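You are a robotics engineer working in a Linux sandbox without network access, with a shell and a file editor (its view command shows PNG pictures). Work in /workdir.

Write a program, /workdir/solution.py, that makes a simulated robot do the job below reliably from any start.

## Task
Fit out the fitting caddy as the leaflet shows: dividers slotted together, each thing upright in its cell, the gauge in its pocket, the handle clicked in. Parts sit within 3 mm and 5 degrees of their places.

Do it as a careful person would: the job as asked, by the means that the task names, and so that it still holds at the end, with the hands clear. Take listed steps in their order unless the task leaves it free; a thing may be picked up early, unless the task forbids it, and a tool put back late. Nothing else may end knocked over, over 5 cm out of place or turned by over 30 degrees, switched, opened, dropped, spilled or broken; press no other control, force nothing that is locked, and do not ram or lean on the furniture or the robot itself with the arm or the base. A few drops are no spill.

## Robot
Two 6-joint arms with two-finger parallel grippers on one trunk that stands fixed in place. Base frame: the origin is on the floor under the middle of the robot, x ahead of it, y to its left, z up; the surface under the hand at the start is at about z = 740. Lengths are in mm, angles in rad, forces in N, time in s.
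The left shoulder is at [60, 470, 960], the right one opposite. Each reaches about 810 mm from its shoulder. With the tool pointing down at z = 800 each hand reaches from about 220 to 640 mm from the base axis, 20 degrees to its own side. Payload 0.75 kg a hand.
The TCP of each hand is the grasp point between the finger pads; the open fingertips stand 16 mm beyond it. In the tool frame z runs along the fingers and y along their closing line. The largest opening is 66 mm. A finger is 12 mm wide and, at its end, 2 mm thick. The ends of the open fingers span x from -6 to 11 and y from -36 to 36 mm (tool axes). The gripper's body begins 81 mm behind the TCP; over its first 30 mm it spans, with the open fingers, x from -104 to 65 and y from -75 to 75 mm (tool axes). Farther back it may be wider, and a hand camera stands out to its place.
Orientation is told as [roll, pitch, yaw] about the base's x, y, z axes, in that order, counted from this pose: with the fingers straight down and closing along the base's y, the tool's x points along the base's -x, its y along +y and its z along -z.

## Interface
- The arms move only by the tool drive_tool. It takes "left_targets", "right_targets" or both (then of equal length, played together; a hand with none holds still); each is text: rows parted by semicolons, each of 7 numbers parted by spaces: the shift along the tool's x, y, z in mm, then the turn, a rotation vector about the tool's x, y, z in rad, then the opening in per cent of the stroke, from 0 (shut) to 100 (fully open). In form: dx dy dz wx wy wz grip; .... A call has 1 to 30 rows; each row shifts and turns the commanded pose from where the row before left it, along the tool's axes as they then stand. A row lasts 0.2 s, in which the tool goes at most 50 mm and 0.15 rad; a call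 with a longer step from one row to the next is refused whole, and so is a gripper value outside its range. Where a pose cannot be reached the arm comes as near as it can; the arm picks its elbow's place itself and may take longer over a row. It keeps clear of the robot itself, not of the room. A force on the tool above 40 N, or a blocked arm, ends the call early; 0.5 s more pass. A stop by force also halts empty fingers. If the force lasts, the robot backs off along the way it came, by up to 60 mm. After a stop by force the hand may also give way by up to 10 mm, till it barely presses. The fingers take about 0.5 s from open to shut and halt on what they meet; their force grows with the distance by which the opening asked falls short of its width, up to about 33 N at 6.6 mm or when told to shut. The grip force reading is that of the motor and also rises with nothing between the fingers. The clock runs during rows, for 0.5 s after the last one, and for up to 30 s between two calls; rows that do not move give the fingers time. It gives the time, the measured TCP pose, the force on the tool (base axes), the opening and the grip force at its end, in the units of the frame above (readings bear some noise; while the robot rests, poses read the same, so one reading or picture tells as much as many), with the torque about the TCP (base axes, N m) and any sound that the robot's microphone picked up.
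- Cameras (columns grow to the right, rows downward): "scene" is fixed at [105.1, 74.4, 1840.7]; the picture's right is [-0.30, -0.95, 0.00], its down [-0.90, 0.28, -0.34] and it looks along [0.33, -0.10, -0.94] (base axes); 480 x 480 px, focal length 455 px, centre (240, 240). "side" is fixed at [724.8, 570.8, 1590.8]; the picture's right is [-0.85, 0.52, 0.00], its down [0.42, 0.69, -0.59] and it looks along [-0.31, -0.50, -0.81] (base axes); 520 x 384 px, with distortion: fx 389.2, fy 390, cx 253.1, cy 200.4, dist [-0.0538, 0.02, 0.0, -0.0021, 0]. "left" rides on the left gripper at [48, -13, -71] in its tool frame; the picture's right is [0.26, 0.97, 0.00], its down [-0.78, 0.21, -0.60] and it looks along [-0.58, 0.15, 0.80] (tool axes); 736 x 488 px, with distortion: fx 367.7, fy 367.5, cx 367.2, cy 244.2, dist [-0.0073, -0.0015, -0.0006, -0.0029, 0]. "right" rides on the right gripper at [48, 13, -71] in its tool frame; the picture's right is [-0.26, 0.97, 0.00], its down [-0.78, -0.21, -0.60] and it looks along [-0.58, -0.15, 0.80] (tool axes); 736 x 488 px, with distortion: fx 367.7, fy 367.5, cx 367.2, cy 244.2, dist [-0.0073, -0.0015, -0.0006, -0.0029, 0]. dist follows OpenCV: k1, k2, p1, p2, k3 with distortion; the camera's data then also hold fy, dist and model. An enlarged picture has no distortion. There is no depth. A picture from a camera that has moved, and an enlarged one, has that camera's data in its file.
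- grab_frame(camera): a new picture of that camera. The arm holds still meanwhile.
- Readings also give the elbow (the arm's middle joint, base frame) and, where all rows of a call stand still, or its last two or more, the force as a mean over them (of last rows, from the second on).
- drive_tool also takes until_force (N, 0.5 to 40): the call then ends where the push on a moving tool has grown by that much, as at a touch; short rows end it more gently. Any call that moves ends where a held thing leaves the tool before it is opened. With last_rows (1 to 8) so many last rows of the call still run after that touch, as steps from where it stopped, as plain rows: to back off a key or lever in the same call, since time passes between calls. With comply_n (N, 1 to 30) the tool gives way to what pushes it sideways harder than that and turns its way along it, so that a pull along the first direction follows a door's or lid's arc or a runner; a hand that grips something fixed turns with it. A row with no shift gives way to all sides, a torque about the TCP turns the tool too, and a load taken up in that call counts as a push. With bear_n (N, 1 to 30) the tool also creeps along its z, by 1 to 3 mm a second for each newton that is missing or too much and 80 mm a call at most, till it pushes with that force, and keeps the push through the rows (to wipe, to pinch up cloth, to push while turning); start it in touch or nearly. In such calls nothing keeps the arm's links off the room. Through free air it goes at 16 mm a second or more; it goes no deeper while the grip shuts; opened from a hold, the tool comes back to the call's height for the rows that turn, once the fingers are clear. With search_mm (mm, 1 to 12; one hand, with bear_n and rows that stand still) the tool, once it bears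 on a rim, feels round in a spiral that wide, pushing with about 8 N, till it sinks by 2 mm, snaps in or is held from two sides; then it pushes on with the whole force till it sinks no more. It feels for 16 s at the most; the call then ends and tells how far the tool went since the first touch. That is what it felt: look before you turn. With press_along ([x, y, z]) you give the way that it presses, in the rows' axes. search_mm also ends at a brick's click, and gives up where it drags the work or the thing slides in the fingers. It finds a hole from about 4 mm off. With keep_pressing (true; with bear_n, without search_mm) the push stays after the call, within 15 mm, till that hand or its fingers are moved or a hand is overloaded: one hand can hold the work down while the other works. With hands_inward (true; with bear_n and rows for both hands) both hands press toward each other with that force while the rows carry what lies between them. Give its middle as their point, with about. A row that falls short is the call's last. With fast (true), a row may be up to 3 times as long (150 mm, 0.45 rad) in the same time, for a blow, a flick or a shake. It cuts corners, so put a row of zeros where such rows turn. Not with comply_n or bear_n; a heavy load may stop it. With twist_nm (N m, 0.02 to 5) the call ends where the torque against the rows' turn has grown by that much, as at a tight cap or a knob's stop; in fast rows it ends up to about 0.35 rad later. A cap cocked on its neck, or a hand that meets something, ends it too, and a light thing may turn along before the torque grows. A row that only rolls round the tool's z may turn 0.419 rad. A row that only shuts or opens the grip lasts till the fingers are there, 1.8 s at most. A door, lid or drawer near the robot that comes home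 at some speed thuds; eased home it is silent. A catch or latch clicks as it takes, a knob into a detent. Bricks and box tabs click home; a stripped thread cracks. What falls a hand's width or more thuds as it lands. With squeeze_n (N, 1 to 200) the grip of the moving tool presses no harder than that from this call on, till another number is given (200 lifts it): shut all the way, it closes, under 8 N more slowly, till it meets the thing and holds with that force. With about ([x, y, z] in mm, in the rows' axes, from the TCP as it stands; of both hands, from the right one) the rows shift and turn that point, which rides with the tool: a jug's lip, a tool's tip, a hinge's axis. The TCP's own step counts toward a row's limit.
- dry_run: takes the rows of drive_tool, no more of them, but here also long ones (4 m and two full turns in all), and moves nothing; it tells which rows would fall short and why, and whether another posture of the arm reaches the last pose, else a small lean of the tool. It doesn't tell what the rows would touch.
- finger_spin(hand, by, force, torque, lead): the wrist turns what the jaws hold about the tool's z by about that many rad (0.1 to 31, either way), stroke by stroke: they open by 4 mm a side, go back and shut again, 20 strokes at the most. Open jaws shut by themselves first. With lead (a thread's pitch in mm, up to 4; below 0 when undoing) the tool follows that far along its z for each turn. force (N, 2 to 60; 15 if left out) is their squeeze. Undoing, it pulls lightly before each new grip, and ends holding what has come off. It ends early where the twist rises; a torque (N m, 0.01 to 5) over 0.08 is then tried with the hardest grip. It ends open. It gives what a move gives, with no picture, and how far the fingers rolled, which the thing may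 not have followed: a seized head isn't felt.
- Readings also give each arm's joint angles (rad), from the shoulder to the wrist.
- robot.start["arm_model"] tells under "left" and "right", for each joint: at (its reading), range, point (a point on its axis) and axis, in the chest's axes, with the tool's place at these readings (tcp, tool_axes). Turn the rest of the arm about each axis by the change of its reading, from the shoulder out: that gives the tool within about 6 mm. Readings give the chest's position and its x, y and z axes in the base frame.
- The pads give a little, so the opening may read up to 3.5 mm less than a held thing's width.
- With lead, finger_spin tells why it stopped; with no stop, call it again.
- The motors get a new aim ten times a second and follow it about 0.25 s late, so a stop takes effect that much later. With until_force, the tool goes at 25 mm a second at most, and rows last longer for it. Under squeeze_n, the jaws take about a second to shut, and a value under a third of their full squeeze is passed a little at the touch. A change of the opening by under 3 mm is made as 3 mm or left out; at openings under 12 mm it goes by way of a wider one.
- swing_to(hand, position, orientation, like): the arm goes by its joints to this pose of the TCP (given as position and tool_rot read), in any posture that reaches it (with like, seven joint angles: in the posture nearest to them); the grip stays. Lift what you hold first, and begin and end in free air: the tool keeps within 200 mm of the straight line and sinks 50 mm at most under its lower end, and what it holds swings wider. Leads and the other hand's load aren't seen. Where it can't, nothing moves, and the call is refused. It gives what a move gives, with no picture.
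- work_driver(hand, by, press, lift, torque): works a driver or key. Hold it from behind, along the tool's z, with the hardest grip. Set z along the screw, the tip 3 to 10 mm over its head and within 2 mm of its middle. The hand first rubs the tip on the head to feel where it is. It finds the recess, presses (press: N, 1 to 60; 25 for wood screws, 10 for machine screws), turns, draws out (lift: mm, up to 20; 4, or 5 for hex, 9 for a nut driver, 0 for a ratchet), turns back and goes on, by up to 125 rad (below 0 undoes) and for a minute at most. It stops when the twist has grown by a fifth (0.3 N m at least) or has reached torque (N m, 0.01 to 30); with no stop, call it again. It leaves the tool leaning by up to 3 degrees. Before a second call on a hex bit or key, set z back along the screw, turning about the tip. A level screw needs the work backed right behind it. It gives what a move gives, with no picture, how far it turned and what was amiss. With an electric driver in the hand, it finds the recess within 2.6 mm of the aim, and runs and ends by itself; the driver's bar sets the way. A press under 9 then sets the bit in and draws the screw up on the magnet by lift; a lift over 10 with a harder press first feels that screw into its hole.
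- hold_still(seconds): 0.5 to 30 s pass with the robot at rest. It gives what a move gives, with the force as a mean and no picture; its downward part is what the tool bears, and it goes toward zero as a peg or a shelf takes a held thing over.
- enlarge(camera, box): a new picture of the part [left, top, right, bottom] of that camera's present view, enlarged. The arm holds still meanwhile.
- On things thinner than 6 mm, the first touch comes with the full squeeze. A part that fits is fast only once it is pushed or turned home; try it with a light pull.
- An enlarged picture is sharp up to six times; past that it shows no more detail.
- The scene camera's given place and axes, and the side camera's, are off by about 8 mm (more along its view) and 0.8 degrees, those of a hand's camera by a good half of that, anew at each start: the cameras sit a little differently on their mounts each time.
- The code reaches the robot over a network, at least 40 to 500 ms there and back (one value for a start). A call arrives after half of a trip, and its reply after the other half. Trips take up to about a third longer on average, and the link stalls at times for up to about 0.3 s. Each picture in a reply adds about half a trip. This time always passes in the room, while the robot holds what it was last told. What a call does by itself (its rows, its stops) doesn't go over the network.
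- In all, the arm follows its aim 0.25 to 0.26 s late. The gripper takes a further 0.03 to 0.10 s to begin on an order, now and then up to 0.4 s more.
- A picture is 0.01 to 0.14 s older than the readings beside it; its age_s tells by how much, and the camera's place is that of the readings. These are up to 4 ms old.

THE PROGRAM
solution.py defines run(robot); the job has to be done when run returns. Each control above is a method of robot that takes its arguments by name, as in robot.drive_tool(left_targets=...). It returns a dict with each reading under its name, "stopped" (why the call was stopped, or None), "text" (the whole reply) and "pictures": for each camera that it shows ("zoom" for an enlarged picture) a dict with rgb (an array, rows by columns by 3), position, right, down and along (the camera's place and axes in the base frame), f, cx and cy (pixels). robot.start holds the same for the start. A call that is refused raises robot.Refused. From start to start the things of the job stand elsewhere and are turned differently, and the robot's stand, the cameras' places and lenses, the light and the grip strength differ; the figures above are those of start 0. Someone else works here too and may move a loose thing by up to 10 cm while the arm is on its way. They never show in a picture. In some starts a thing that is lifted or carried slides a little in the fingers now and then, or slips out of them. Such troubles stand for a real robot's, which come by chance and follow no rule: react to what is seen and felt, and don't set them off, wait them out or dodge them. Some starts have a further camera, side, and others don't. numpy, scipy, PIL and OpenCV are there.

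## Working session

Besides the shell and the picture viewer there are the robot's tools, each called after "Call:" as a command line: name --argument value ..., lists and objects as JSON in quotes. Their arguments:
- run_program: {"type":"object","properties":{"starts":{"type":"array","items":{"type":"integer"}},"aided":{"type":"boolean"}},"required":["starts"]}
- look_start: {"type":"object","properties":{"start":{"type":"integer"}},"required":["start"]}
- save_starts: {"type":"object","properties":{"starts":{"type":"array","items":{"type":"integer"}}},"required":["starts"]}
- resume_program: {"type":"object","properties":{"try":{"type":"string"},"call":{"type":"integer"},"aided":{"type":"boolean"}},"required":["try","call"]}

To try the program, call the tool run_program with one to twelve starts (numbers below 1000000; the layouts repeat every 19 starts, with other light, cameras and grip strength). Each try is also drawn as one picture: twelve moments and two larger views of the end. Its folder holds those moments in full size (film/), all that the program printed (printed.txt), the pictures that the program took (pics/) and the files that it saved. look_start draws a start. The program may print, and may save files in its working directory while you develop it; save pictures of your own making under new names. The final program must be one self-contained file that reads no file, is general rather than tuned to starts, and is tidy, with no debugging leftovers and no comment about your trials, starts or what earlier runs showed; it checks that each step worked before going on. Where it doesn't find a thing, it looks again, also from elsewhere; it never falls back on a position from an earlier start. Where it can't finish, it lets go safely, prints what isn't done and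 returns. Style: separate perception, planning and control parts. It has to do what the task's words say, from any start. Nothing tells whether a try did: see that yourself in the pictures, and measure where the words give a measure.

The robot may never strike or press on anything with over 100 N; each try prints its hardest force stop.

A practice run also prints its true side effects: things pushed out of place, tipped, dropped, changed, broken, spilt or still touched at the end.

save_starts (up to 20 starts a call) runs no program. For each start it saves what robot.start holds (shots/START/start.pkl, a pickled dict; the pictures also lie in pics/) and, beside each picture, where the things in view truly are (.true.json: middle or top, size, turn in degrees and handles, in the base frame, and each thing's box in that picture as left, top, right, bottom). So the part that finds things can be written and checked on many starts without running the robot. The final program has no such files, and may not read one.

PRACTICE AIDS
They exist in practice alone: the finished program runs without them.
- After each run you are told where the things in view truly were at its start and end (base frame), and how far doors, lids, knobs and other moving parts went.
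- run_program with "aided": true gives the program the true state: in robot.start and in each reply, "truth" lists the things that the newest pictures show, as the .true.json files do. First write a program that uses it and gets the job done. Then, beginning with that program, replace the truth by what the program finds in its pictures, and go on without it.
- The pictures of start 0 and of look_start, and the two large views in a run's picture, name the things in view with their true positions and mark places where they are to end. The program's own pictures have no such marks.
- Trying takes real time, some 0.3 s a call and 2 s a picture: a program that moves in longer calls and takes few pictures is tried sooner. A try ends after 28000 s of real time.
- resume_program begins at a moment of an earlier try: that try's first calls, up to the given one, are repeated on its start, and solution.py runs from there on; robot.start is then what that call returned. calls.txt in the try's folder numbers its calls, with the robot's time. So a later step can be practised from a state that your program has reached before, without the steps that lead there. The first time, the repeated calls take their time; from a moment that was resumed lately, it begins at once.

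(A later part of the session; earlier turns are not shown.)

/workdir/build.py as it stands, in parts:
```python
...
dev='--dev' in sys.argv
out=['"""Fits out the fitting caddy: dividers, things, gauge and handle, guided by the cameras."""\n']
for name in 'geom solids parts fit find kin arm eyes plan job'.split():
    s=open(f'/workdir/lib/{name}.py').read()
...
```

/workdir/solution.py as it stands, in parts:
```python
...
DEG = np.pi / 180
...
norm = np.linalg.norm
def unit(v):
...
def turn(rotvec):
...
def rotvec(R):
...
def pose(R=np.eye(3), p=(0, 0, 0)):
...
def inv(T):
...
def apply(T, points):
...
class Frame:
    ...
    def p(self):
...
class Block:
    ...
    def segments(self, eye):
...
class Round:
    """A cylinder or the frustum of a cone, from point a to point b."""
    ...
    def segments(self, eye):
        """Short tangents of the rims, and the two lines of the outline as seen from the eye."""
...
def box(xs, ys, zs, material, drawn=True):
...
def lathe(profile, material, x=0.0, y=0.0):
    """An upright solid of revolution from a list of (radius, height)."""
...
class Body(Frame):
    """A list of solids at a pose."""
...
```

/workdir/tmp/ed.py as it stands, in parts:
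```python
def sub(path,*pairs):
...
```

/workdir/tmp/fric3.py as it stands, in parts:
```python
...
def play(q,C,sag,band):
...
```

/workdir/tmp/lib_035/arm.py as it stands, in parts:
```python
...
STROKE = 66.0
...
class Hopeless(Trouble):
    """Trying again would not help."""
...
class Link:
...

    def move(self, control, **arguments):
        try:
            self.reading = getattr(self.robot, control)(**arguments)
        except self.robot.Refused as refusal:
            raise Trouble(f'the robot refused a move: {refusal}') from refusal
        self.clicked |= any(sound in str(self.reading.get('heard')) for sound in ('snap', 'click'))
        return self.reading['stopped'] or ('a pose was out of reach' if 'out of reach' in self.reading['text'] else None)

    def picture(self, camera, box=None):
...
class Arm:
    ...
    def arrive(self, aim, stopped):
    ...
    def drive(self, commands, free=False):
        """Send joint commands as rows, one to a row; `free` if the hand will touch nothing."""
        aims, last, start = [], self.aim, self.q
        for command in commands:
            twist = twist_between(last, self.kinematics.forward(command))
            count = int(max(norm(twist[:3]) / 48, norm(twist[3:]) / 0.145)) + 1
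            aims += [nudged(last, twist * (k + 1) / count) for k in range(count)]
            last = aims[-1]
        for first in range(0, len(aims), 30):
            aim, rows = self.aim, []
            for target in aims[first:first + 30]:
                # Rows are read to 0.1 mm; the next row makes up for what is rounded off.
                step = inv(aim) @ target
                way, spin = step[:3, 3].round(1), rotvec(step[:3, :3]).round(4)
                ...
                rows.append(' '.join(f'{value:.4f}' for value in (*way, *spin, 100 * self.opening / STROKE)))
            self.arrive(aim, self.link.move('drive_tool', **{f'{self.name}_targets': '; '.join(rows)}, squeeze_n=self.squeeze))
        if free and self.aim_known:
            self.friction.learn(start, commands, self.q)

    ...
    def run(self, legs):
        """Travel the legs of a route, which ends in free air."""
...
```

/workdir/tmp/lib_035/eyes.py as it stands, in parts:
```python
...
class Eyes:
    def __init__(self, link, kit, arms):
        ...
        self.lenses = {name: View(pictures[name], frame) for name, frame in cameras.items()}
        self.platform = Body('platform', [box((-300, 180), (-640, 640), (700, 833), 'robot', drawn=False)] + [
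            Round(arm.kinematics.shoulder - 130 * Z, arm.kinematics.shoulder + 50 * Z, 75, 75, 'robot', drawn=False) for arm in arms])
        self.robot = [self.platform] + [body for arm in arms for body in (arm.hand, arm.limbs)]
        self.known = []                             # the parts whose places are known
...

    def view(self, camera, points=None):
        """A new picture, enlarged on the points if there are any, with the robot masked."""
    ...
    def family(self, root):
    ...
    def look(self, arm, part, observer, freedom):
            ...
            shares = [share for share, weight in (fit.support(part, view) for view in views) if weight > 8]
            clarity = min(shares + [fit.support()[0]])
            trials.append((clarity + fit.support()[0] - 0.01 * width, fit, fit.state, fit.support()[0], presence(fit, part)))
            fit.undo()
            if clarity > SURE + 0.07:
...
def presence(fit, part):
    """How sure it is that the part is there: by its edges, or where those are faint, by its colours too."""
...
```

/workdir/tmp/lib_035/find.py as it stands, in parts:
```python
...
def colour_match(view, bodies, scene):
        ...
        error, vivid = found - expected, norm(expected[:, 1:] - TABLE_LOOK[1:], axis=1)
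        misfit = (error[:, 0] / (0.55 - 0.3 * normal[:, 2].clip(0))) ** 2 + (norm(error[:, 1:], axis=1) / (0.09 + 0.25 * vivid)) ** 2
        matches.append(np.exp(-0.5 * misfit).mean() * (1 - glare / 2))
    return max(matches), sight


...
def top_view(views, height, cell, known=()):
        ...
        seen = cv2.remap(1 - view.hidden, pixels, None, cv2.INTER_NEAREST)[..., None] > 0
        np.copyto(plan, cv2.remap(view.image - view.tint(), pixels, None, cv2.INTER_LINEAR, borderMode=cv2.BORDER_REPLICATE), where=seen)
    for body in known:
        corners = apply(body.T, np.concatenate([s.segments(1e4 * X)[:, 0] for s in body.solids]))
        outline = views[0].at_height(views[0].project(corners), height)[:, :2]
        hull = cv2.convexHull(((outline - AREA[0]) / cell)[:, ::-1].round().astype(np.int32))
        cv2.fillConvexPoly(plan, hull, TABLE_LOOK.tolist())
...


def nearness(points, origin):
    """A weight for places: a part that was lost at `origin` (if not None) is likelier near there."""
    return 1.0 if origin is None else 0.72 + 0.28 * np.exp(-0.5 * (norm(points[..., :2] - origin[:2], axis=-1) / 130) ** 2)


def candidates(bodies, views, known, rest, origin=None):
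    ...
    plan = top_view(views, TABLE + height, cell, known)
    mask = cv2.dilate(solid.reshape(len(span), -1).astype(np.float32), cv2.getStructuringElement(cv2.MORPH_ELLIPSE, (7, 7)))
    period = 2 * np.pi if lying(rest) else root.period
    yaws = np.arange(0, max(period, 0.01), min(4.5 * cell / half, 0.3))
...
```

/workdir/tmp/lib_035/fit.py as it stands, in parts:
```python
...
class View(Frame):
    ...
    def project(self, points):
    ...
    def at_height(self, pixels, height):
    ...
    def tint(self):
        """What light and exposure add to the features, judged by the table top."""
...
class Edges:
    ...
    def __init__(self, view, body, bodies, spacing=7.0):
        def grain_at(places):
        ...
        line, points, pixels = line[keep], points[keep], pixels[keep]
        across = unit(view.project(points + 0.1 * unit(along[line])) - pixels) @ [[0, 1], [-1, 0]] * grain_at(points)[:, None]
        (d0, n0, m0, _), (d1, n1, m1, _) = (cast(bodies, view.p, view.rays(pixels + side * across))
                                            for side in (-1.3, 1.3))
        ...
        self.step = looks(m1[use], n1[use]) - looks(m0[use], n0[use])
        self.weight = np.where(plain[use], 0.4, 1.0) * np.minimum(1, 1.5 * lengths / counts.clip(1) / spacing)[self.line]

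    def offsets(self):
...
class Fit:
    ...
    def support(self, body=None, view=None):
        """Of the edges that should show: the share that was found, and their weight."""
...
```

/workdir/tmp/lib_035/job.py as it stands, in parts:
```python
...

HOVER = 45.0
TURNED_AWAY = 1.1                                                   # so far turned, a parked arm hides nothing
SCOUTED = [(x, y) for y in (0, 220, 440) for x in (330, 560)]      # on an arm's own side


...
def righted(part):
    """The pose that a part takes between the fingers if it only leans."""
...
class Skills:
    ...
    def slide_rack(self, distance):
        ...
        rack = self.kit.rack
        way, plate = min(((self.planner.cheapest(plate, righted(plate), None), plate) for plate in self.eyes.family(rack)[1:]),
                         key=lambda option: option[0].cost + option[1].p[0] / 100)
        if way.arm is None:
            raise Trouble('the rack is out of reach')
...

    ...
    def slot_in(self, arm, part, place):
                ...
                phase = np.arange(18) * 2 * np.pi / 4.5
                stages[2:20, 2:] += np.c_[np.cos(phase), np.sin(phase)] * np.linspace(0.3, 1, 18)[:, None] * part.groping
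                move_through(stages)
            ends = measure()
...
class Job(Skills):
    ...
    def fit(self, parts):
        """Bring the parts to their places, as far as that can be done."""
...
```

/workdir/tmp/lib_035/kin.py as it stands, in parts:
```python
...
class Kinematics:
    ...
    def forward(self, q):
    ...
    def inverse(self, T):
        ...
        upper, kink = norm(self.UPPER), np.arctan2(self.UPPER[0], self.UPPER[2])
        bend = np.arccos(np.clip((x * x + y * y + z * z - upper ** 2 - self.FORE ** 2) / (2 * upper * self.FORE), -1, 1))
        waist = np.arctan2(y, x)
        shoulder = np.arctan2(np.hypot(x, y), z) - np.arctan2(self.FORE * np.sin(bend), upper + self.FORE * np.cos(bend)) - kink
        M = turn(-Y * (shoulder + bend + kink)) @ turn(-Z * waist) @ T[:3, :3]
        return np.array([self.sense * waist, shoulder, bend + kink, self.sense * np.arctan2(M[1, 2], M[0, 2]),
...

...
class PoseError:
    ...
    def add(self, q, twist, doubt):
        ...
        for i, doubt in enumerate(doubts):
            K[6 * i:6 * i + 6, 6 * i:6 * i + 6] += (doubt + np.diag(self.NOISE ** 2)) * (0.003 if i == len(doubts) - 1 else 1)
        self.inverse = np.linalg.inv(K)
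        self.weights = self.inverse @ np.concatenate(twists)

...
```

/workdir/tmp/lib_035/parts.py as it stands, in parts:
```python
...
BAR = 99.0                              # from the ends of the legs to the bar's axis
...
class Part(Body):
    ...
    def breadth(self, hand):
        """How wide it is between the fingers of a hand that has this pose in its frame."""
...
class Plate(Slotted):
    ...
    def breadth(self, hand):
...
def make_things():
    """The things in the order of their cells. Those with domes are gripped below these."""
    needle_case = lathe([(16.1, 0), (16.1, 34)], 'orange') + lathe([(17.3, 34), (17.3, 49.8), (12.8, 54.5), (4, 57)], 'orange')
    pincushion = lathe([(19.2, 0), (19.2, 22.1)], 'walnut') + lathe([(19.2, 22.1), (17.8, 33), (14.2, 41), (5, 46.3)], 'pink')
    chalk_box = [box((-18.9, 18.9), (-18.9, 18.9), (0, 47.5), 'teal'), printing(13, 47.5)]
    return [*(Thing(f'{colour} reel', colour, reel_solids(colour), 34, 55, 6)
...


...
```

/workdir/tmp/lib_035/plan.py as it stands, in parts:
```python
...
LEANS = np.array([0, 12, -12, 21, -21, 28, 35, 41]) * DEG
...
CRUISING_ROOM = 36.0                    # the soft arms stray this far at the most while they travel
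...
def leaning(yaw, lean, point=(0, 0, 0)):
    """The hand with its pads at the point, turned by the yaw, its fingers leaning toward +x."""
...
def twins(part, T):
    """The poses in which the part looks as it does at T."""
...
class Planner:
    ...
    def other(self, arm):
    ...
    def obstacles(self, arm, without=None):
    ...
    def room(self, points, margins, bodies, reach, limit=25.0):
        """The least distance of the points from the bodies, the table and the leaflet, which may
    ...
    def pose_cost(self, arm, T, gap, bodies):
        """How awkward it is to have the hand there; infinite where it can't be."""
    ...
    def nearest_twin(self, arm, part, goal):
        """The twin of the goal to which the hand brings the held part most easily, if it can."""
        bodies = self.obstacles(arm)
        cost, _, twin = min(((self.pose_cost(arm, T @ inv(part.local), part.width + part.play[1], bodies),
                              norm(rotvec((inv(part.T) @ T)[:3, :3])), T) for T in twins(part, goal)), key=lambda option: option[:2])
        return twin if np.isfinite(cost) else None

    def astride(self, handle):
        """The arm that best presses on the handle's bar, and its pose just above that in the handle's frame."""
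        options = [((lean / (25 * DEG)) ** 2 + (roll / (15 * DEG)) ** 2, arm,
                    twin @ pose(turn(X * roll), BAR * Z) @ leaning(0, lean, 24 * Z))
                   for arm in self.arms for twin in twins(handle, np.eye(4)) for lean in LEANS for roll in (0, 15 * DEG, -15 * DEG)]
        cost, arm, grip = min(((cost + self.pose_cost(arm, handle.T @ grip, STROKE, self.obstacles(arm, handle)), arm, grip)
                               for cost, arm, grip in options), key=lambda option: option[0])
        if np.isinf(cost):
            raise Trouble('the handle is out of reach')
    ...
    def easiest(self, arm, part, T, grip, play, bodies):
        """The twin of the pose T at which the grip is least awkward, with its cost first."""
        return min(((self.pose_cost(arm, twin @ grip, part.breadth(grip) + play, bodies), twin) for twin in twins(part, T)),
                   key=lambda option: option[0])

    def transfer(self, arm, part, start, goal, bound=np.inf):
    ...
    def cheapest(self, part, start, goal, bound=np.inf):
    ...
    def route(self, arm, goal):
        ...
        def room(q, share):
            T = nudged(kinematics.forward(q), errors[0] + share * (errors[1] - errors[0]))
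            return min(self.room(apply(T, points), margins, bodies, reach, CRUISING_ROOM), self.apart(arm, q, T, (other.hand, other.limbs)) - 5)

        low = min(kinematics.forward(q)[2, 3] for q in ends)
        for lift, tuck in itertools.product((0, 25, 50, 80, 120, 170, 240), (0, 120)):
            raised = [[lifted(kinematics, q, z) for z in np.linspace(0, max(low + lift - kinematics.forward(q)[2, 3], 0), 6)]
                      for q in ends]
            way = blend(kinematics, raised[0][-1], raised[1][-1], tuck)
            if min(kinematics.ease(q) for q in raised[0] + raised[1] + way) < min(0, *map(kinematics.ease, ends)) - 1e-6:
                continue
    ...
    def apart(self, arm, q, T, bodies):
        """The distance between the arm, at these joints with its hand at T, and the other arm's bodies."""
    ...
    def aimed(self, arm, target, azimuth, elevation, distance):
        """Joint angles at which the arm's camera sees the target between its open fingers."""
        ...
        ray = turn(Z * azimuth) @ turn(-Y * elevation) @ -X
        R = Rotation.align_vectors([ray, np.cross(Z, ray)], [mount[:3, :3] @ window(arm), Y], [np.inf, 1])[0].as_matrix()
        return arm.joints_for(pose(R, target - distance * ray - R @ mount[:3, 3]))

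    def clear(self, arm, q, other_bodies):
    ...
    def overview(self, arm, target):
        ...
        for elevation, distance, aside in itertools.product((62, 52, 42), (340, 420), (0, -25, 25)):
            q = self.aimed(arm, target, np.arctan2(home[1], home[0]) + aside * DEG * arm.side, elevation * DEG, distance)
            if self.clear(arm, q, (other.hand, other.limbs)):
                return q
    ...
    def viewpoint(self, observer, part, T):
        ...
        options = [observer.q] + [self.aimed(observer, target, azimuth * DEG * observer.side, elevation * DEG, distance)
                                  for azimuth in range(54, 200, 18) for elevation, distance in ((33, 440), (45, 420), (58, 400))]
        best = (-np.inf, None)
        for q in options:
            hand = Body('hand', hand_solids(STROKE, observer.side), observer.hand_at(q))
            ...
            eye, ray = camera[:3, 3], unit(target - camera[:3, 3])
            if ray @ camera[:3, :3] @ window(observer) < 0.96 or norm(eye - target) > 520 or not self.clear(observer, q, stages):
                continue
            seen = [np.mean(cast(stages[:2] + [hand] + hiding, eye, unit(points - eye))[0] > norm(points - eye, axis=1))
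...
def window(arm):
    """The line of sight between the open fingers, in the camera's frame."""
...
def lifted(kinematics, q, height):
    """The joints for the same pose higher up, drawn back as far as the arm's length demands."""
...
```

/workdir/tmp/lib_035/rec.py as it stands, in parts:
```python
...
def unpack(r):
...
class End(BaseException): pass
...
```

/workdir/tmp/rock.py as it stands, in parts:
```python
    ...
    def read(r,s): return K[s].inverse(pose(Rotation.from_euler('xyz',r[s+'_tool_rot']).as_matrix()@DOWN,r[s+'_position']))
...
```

```bash
cd /workdir/tmp; export OMP_NUM_THREADS=1; python - <<'E'
from ed import *
sub('parts.py',"""    needle_case = lathe([(16.1, 0), (16.1, 34)], 'orange') + lathe([(17.3, 34), (17.3, 49.8), (12.8, 54.5), (4, 57)], 'orange')
    pincushion = lathe([(19.2, 0), (19.2, 22.1)], 'walnut') + lathe([(19.2, 22.1), (17.8, 33), (14.2, 41), (5, 46.3)], 'pink')
""","""    needle_case = (lathe([(16.1, 0), (16.1, 34)], 'orange')
                   + lathe([(17.3, 34), (17.3, 49.8), (12.8, 54.5), (4, 57)], 'orange'))
    pincushion = (lathe([(19.2, 0), (19.2, 22.1)], 'walnut')
                  + lathe([(19.2, 22.1), (17.8, 33), (14.2, 41), (5, 46.3)], 'pink'))
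""")
sub('fit.py',"""        across = unit(view.project(points + 0.1 * unit(along[line])) - pixels) @ [[0, 1], [-1, 0]] * grain_at(points)[:, None]
""","""        tangent = unit(view.project(points + 0.1 * unit(along[line])) - pixels)
        across = tangent @ [[0, 1], [-1, 0]] * grain_at(points)[:, None]
""","""        self.weight = np.where(plain[use], 0.4, 1.0) * np.minimum(1, 1.5 * lengths / counts.clip(1) / spacing)[self.line]
""","""        stretch = np.minimum(1, 1.5 * lengths / counts.clip(1) / spacing)
        self.weight = np.where(plain[use], 0.4, 1.0) * stretch[self.line]
""")
sub('find.py',"""        misfit = (error[:, 0] / (0.55 - 0.3 * normal[:, 2].clip(0))) ** 2 + (norm(error[:, 1:], axis=1) / (0.09 + 0.25 * vivid)) ** 2
""","""        misfit = ((error[:, 0] / (0.55 - 0.3 * normal[:, 2].clip(0))) ** 2
                  + (norm(error[:, 1:], axis=1) / (0.09 + 0.25 * vivid)) ** 2)
""","""        np.copyto(plan, cv2.remap(view.image - view.tint(), pixels, None, cv2.INTER_LINEAR, borderMode=cv2.BORDER_REPLICATE), where=seen)
""","""        levelled = cv2.remap(view.image - view.tint(), pixels, None, cv2.INTER_LINEAR, borderMode=cv2.BORDER_REPLICATE)
        np.copyto(plan, levelled, where=seen)
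""","""    return 1.0 if origin is None else 0.72 + 0.28""","""    if origin is None:
        return 1.0
    return 0.72 + 0.28""","""    mask = cv2.dilate(solid.reshape(len(span), -1).astype(np.float32), cv2.getStructuringElement(cv2.MORPH_ELLIPSE, (7, 7)))
""","""    fringe = cv2.getStructuringElement(cv2.MORPH_ELLIPSE, (7, 7))
    mask = cv2.dilate(solid.reshape(len(span), -1).astype(np.float32), fringe)
""","""        corners = apply(body.T, np.concatenate([s.segments(1e4 * X)[:, 0] for s in body.solids]))
        outline = views[0].at_height(views[0].project(corners), height)[:, :2]
""","""        points = apply(body.T, np.concatenate([s.segments(1e4 * X)[:, 0] for s in body.solids]))
        outline = views[0].at_height(views[0].project(points), height)[:, :2]
""")
sub('kin.py',"""        bend = np.arccos(np.clip((x * x + y * y + z * z - upper ** 2 - self.FORE ** 2) / (2 * upper * self.FORE), -1, 1))
        waist = np.arctan2(y, x)
        shoulder = np.arctan2(np.hypot(x, y), z) - np.arctan2(self.FORE * np.sin(bend), upper + self.FORE * np.cos(bend)) - kink
""","""        cosine = (x * x + y * y + z * z - upper ** 2 - self.FORE ** 2) / (2 * upper * self.FORE)
        waist, bend = np.arctan2(y, x), np.arccos(np.clip(cosine, -1, 1))
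        raised = np.arctan2(self.FORE * np.sin(bend), upper + self.FORE * np.cos(bend))
        shoulder = np.arctan2(np.hypot(x, y), z) - raised - kink
""","""            K[6 * i:6 * i + 6, 6 * i:6 * i + 6] += (doubt + np.diag(self.NOISE ** 2)) * (0.003 if i == len(doubts) - 1 else 1)
""","""            block = slice(6 * i, 6 * i + 6)
            K[block, block] += (doubt + np.diag(self.NOISE ** 2)) * (0.003 if i == len(doubts) - 1 else 1)
""")
sub('arm.py',"""        return self.reading['stopped'] or ('a pose was out of reach' if 'out of reach' in self.reading['text'] else None)
""","""        fell_short = 'a pose was out of reach' if 'out of reach' in self.reading['text'] else None
        return self.reading['stopped'] or fell_short
""","""    def move(self, control, **arguments):
""","""    def move(self, control, **arguments):
        \"\"\"Call a control; tell why it did not run to its end, if it didn't.\"\"\"
""","""            self.arrive(aim, self.link.move('drive_tool', **{f'{self.name}_targets': '; '.join(rows)}, squeeze_n=self.squeeze))
""","""            targets = {f'{self.name}_targets': '; '.join(rows)}
            self.arrive(aim, self.link.move('drive_tool', **targets, squeeze_n=self.squeeze))
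""")
sub('eyes.py',"""        self.platform = Body('platform', [box((-300, 180), (-640, 640), (700, 833), 'robot', drawn=False)] + [
            Round(arm.kinematics.shoulder - 130 * Z, arm.kinematics.shoulder + 50 * Z, 75, 75, 'robot', drawn=False) for arm in arms])
""","""        mounts = [Round(arm.kinematics.shoulder - 130 * Z, arm.kinematics.shoulder + 50 * Z, 75, 75, 'robot', drawn=False)
                  for arm in arms]
        self.platform = Body('platform', [box((-300, 180), (-640, 640), (700, 833), 'robot', drawn=False)] + mounts)
""".replace("        mounts = [Round(arm.kinematics.shoulder - 130 * Z, arm.kinematics.shoulder + 50 * Z, 75, 75, 'robot', drawn=False)\n                  for arm in arms]\n",
"        shoulders = [arm.kinematics.shoulder for arm in arms]\n        mounts = [Round(p - 130 * Z, p + 50 * Z, 75, 75, 'robot', drawn=False) for p in shoulders]\n"),
"""            clarity = min(shares + [fit.support()[0]])
            trials.append((clarity + fit.support()[0] - 0.01 * width, fit, fit.state, fit.support()[0], presence(fit, part)))
""","""            overall = fit.support()[0]
            clarity = min(shares + [overall])
            trials.append((clarity + overall - 0.01 * width, fit, fit.state, overall, presence(fit, part)))
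""")
sub('plan.py',"""        bodies = self.obstacles(arm)
        cost, _, twin = min(((self.pose_cost(arm, T @ inv(part.local), part.width + part.play[1], bodies),
                              norm(rotvec((inv(part.T) @ T)[:3, :3])), T) for T in twins(part, goal)), key=lambda option: option[:2])
""","""        bodies, gap = self.obstacles(arm), part.width + part.play[1]
        options = [(self.pose_cost(arm, T @ inv(part.local), gap, bodies), norm(rotvec((inv(part.T) @ T)[:3, :3])), T)
                   for T in twins(part, goal)]
        cost, _, twin = min(options, key=lambda option: option[:2])
""","""        options = [((lean / (25 * DEG)) ** 2 + (roll / (15 * DEG)) ** 2, arm,
                    twin @ pose(turn(X * roll), BAR * Z) @ leaning(0, lean, 24 * Z))
                   for arm in self.arms for twin in twins(handle, np.eye(4)) for lean in LEANS for roll in (0, 15 * DEG, -15 * DEG)]
        cost, arm, grip = min(((cost + self.pose_cost(arm, handle.T @ grip, STROKE, self.obstacles(arm, handle)), arm, grip)
                               for cost, arm, grip in options), key=lambda option: option[0])
""","""        options, rolls = [], (0, 15 * DEG, -15 * DEG)
        for arm, twin, lean, roll in itertools.product(self.arms, twins(handle, np.eye(4)), LEANS, rolls):
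            grip = twin @ pose(turn(X * roll), BAR * Z) @ leaning(0, lean, 24 * Z)
            cost = self.pose_cost(arm, handle.T @ grip, STROKE, self.obstacles(arm, handle))
            options.append((cost + (lean / (25 * DEG)) ** 2 + (roll / (15 * DEG)) ** 2, arm, grip))
        cost, arm, grip = min(options, key=lambda option: option[0])
""","""        return min(((self.pose_cost(arm, twin @ grip, part.breadth(grip) + play, bodies), twin) for twin in twins(part, T)),
                   key=lambda option: option[0])
""","""        gap = part.breadth(grip) + play
        return min(((self.pose_cost(arm, twin @ grip, gap, bodies), twin) for twin in twins(part, T)),
                   key=lambda option: option[0])
""","""            return min(self.room(apply(T, points), margins, bodies, reach, CRUISING_ROOM), self.apart(arm, q, T, (other.hand, other.limbs)) - 5)

        low = min(kinematics.forward(q)[2, 3] for q in ends)
""","""            return min(self.room(apply(T, points), margins, bodies, reach, CRUISING_ROOM),
                       self.apart(arm, q, T, (other.hand, other.limbs)) - 5)

        heights, least_ease = [kinematics.forward(q)[2, 3] for q in ends], min(0, *map(kinematics.ease, ends))
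""","""            raised = [[lifted(kinematics, q, z) for z in np.linspace(0, max(low + lift - kinematics.forward(q)[2, 3], 0), 6)]
                      for q in ends]
""","""            raised = [[lifted(kinematics, q, z) for z in np.linspace(0, max(min(heights) + lift - height, 0), 6)]
                      for q, height in zip(ends, heights)]
""","""+ way) < min(0, *map(kinematics.ease, ends)) - 1e-6:""","""+ way) < least_ease - 1e-6:""",
"""        R = Rotation.align_vectors([ray, np.cross(Z, ray)], [mount[:3, :3] @ window(arm), Y], [np.inf, 1])[0].as_matrix()
""","""        sight = mount[:3, :3] @ window(arm)
        R = Rotation.align_vectors([ray, np.cross(Z, ray)], [sight, Y], [np.inf, 1])[0].as_matrix()
""","""            q = self.aimed(arm, target, np.arctan2(home[1], home[0]) + aside * DEG * arm.side, elevation * DEG, distance)
""","""            azimuth = np.arctan2(home[1], home[0]) + aside * DEG * arm.side
            q = self.aimed(arm, target, azimuth, elevation * DEG, distance)
""","""                                  for azimuth in range(54, 200, 18) for elevation, distance in ((33, 440), (45, 420), (58, 400))]
""","""                                  for azimuth in range(54, 200, 18)
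                                  for elevation, distance in ((33, 440), (45, 420), (58, 400))]
""","""            if ray @ camera[:3, :3] @ window(observer) < 0.96 or norm(eye - target) > 520 or not self.clear(observer, q, stages):
""","""            in_sight = ray @ camera[:3, :3] @ window(observer) >= 0.96 and norm(eye - target) <= 520
            if not (in_sight and self.clear(observer, q, stages)):
""")
sub('job.py',"""        way, plate = min(((self.planner.cheapest(plate, righted(plate), None), plate) for plate in self.eyes.family(rack)[1:]),
                         key=lambda option: option[0].cost + option[1].p[0] / 100)
""","""        options = [(self.planner.cheapest(plate, righted(plate), None), plate) for plate in self.eyes.family(rack)[1:]]
        if not options:
            raise Hopeless('the rack has no plate to be held by')
        way, plate = min(options, key=lambda option: option[0].cost + option[1].p[0] / 100)
""","""                stages[2:20, 2:] += np.c_[np.cos(phase), np.sin(phase)] * np.linspace(0.3, 1, 18)[:, None] * part.groping
""","""                spiral = np.c_[np.cos(phase), np.sin(phase)] * np.linspace(0.3, 1, 18)[:, None]
                stages[2:20, 2:] += spiral * part.groping
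""","""HOVER = 45.0
TURNED_AWAY = 1.1                                                   # so far turned, a parked arm hides nothing
SCOUTED = [(x, y) for y in (0, 220, 440) for x in (330, 560)]      # on an arm's own side
""","""HOVER = 45.0
TURNED_AWAY = 0.9                                                   # turns a parked arm out of the overhead view
SCOUTED = [(x, y) for y in (0, 220, 440) for x in (330, 560)]       # on an arm's own side
""")
E
cd ..; python - <<'E'
s=open('build.py').read()
s=s.replace("'geom solids parts fit find kin arm eyes plan job'","'geom solids parts kin fit find eyes plan arm job'")
s=s.replace('''out=['"""Fits out the fitting caddy: dividers, things, gauge and handle, guided by the cameras."""\\n']''','''out=[\'\'\'"""Fits out the fitting caddy as its leaflet shows: dividers, things, gauge and handle.

The parts are found by fitting models of them to the overhead camera's pictures. The arms are soft
and read their poses only roughly, so every grip and every placing is measured through the cameras on
the hands, and corrected, before the next step begins.

In order: models (geometry, the kit, the arms), perception, planning, control, and the job itself.
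"""
\'\'\']''')
open('build.py','w').write(s)
E
python build.py; head -22 solution.py; python -c "import solution"; awk 'length>120' solution.py | wc -l; grep -n -i -E 'trial|start [0-9]|debug|todo|print\(|open\(|truth' solution.py | cut -c1-150
cat > tmp/rp.py <<'E'
import sys,os,time;sys.path[:0]=['/workdir','/workdir/lib']
import rec,solution,numpy as np
class R(rec.Replay):
    def __getattr__(s,name):
        def call(**kw):
            try: n,k,r=next(s.it)
            except StopIteration: raise rec.End('end of record')
            s.n+=1
            if n!=name or k.get('camera')!=kw.get('camera'): raise rec.End('diverged at %d: %s vs %s'%(s.n,name,n))
            if k!=kw: s.diff.append(s.n)
            return rec.unpack(r)
        return call
solution.TURNED_AWAY=1.1
r=R(f'/workdir/runs/{sys.argv[1]}/rec.pkl');r.diff=[]
try: solution.run(r)
except rec.End as e: print('END',e)
print('calls',r.n,'differing arguments at',r.diff[:10],len(r.diff))
E
(python tmp/rp.py 035_start75 > tmp/rp1.txt 2>&1 &) ; time python tmp/rp.py 035_start57; sleep 45; cat tmp/rp1.txt
```

```text
"""Fits out the fitting caddy as its leaflet shows: dividers, things, gauge and handle.

The parts are found by fitting models of them to the overhead camera's pictures. The arms are soft
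and read their poses only roughly, so every grip and every placing is measured through the cameras on
the hands, and corrected, before the next step begins.

In order: models (geometry, the kit, the arms), perception, planning, control, and the job itself.
"""
import collections
import contextlib
import functools
import itertools

import cv2
import numpy as np
from scipy.optimize import linear_sum_assignment, linprog
from scipy.spatial import ConvexHull
from scipy.spatial.transform import Rotation

# ======================================================================================
# Geometry. Lengths are in mm, angles in rad, poses are 4 x 4 matrices.
# ======================================================================================
0
1214:            bodies, trials = [root] + [part for part in self.kit.steps if part.parent is root], [(0.0, None, root.T)]
1218:                trials.append((sure * 0.7 ** doubts, root.parent, root.local))
1219:            sure, root.parent, root.local = max(trials, key=lambda trial: trial[0])
1275:        trials = []
1278:            trials.append((fit.explore().refine((5.0, 3.0, 2.0, 1.1)).support()[0], fit.state))
1279:        fit.adopt(max(trials, key=lambda trial: trial[0])[1])
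1312:        trials = []
1323:            trials.append((clarity + overall - 0.01 * width, fit, fit.state, overall, presence(fit, part)))
1327:        _, fit, state, overall, own = max(trials, key=lambda trial: trial[0])
2211:                print(f'Giving up a step: {trouble}.')
2214:                print(f'Trying again: {trouble}.')
2398:        print(f'Stopping: {trouble}.')
2402:    print(f'Not in place: {", ".join(undone)}.' if undone else 'The caddy is fitted out.')
Trying again: the blue reel is not where it should be.
The caddy is fitted out.
calls 708 differing arguments at [] 0
real	2m20.035s
user	2m17.637s
sys	0m1.205s
```

```bash
cd /workdir; sleep 15; cat tmp/rp1.txt; cp solution.py tmp/solution_036_clean.py; rm -rf tmp/lib_036; cp -r lib tmp/lib_036
```

```text
The caddy is fitted out.
calls 924 differing arguments at [] 0
```

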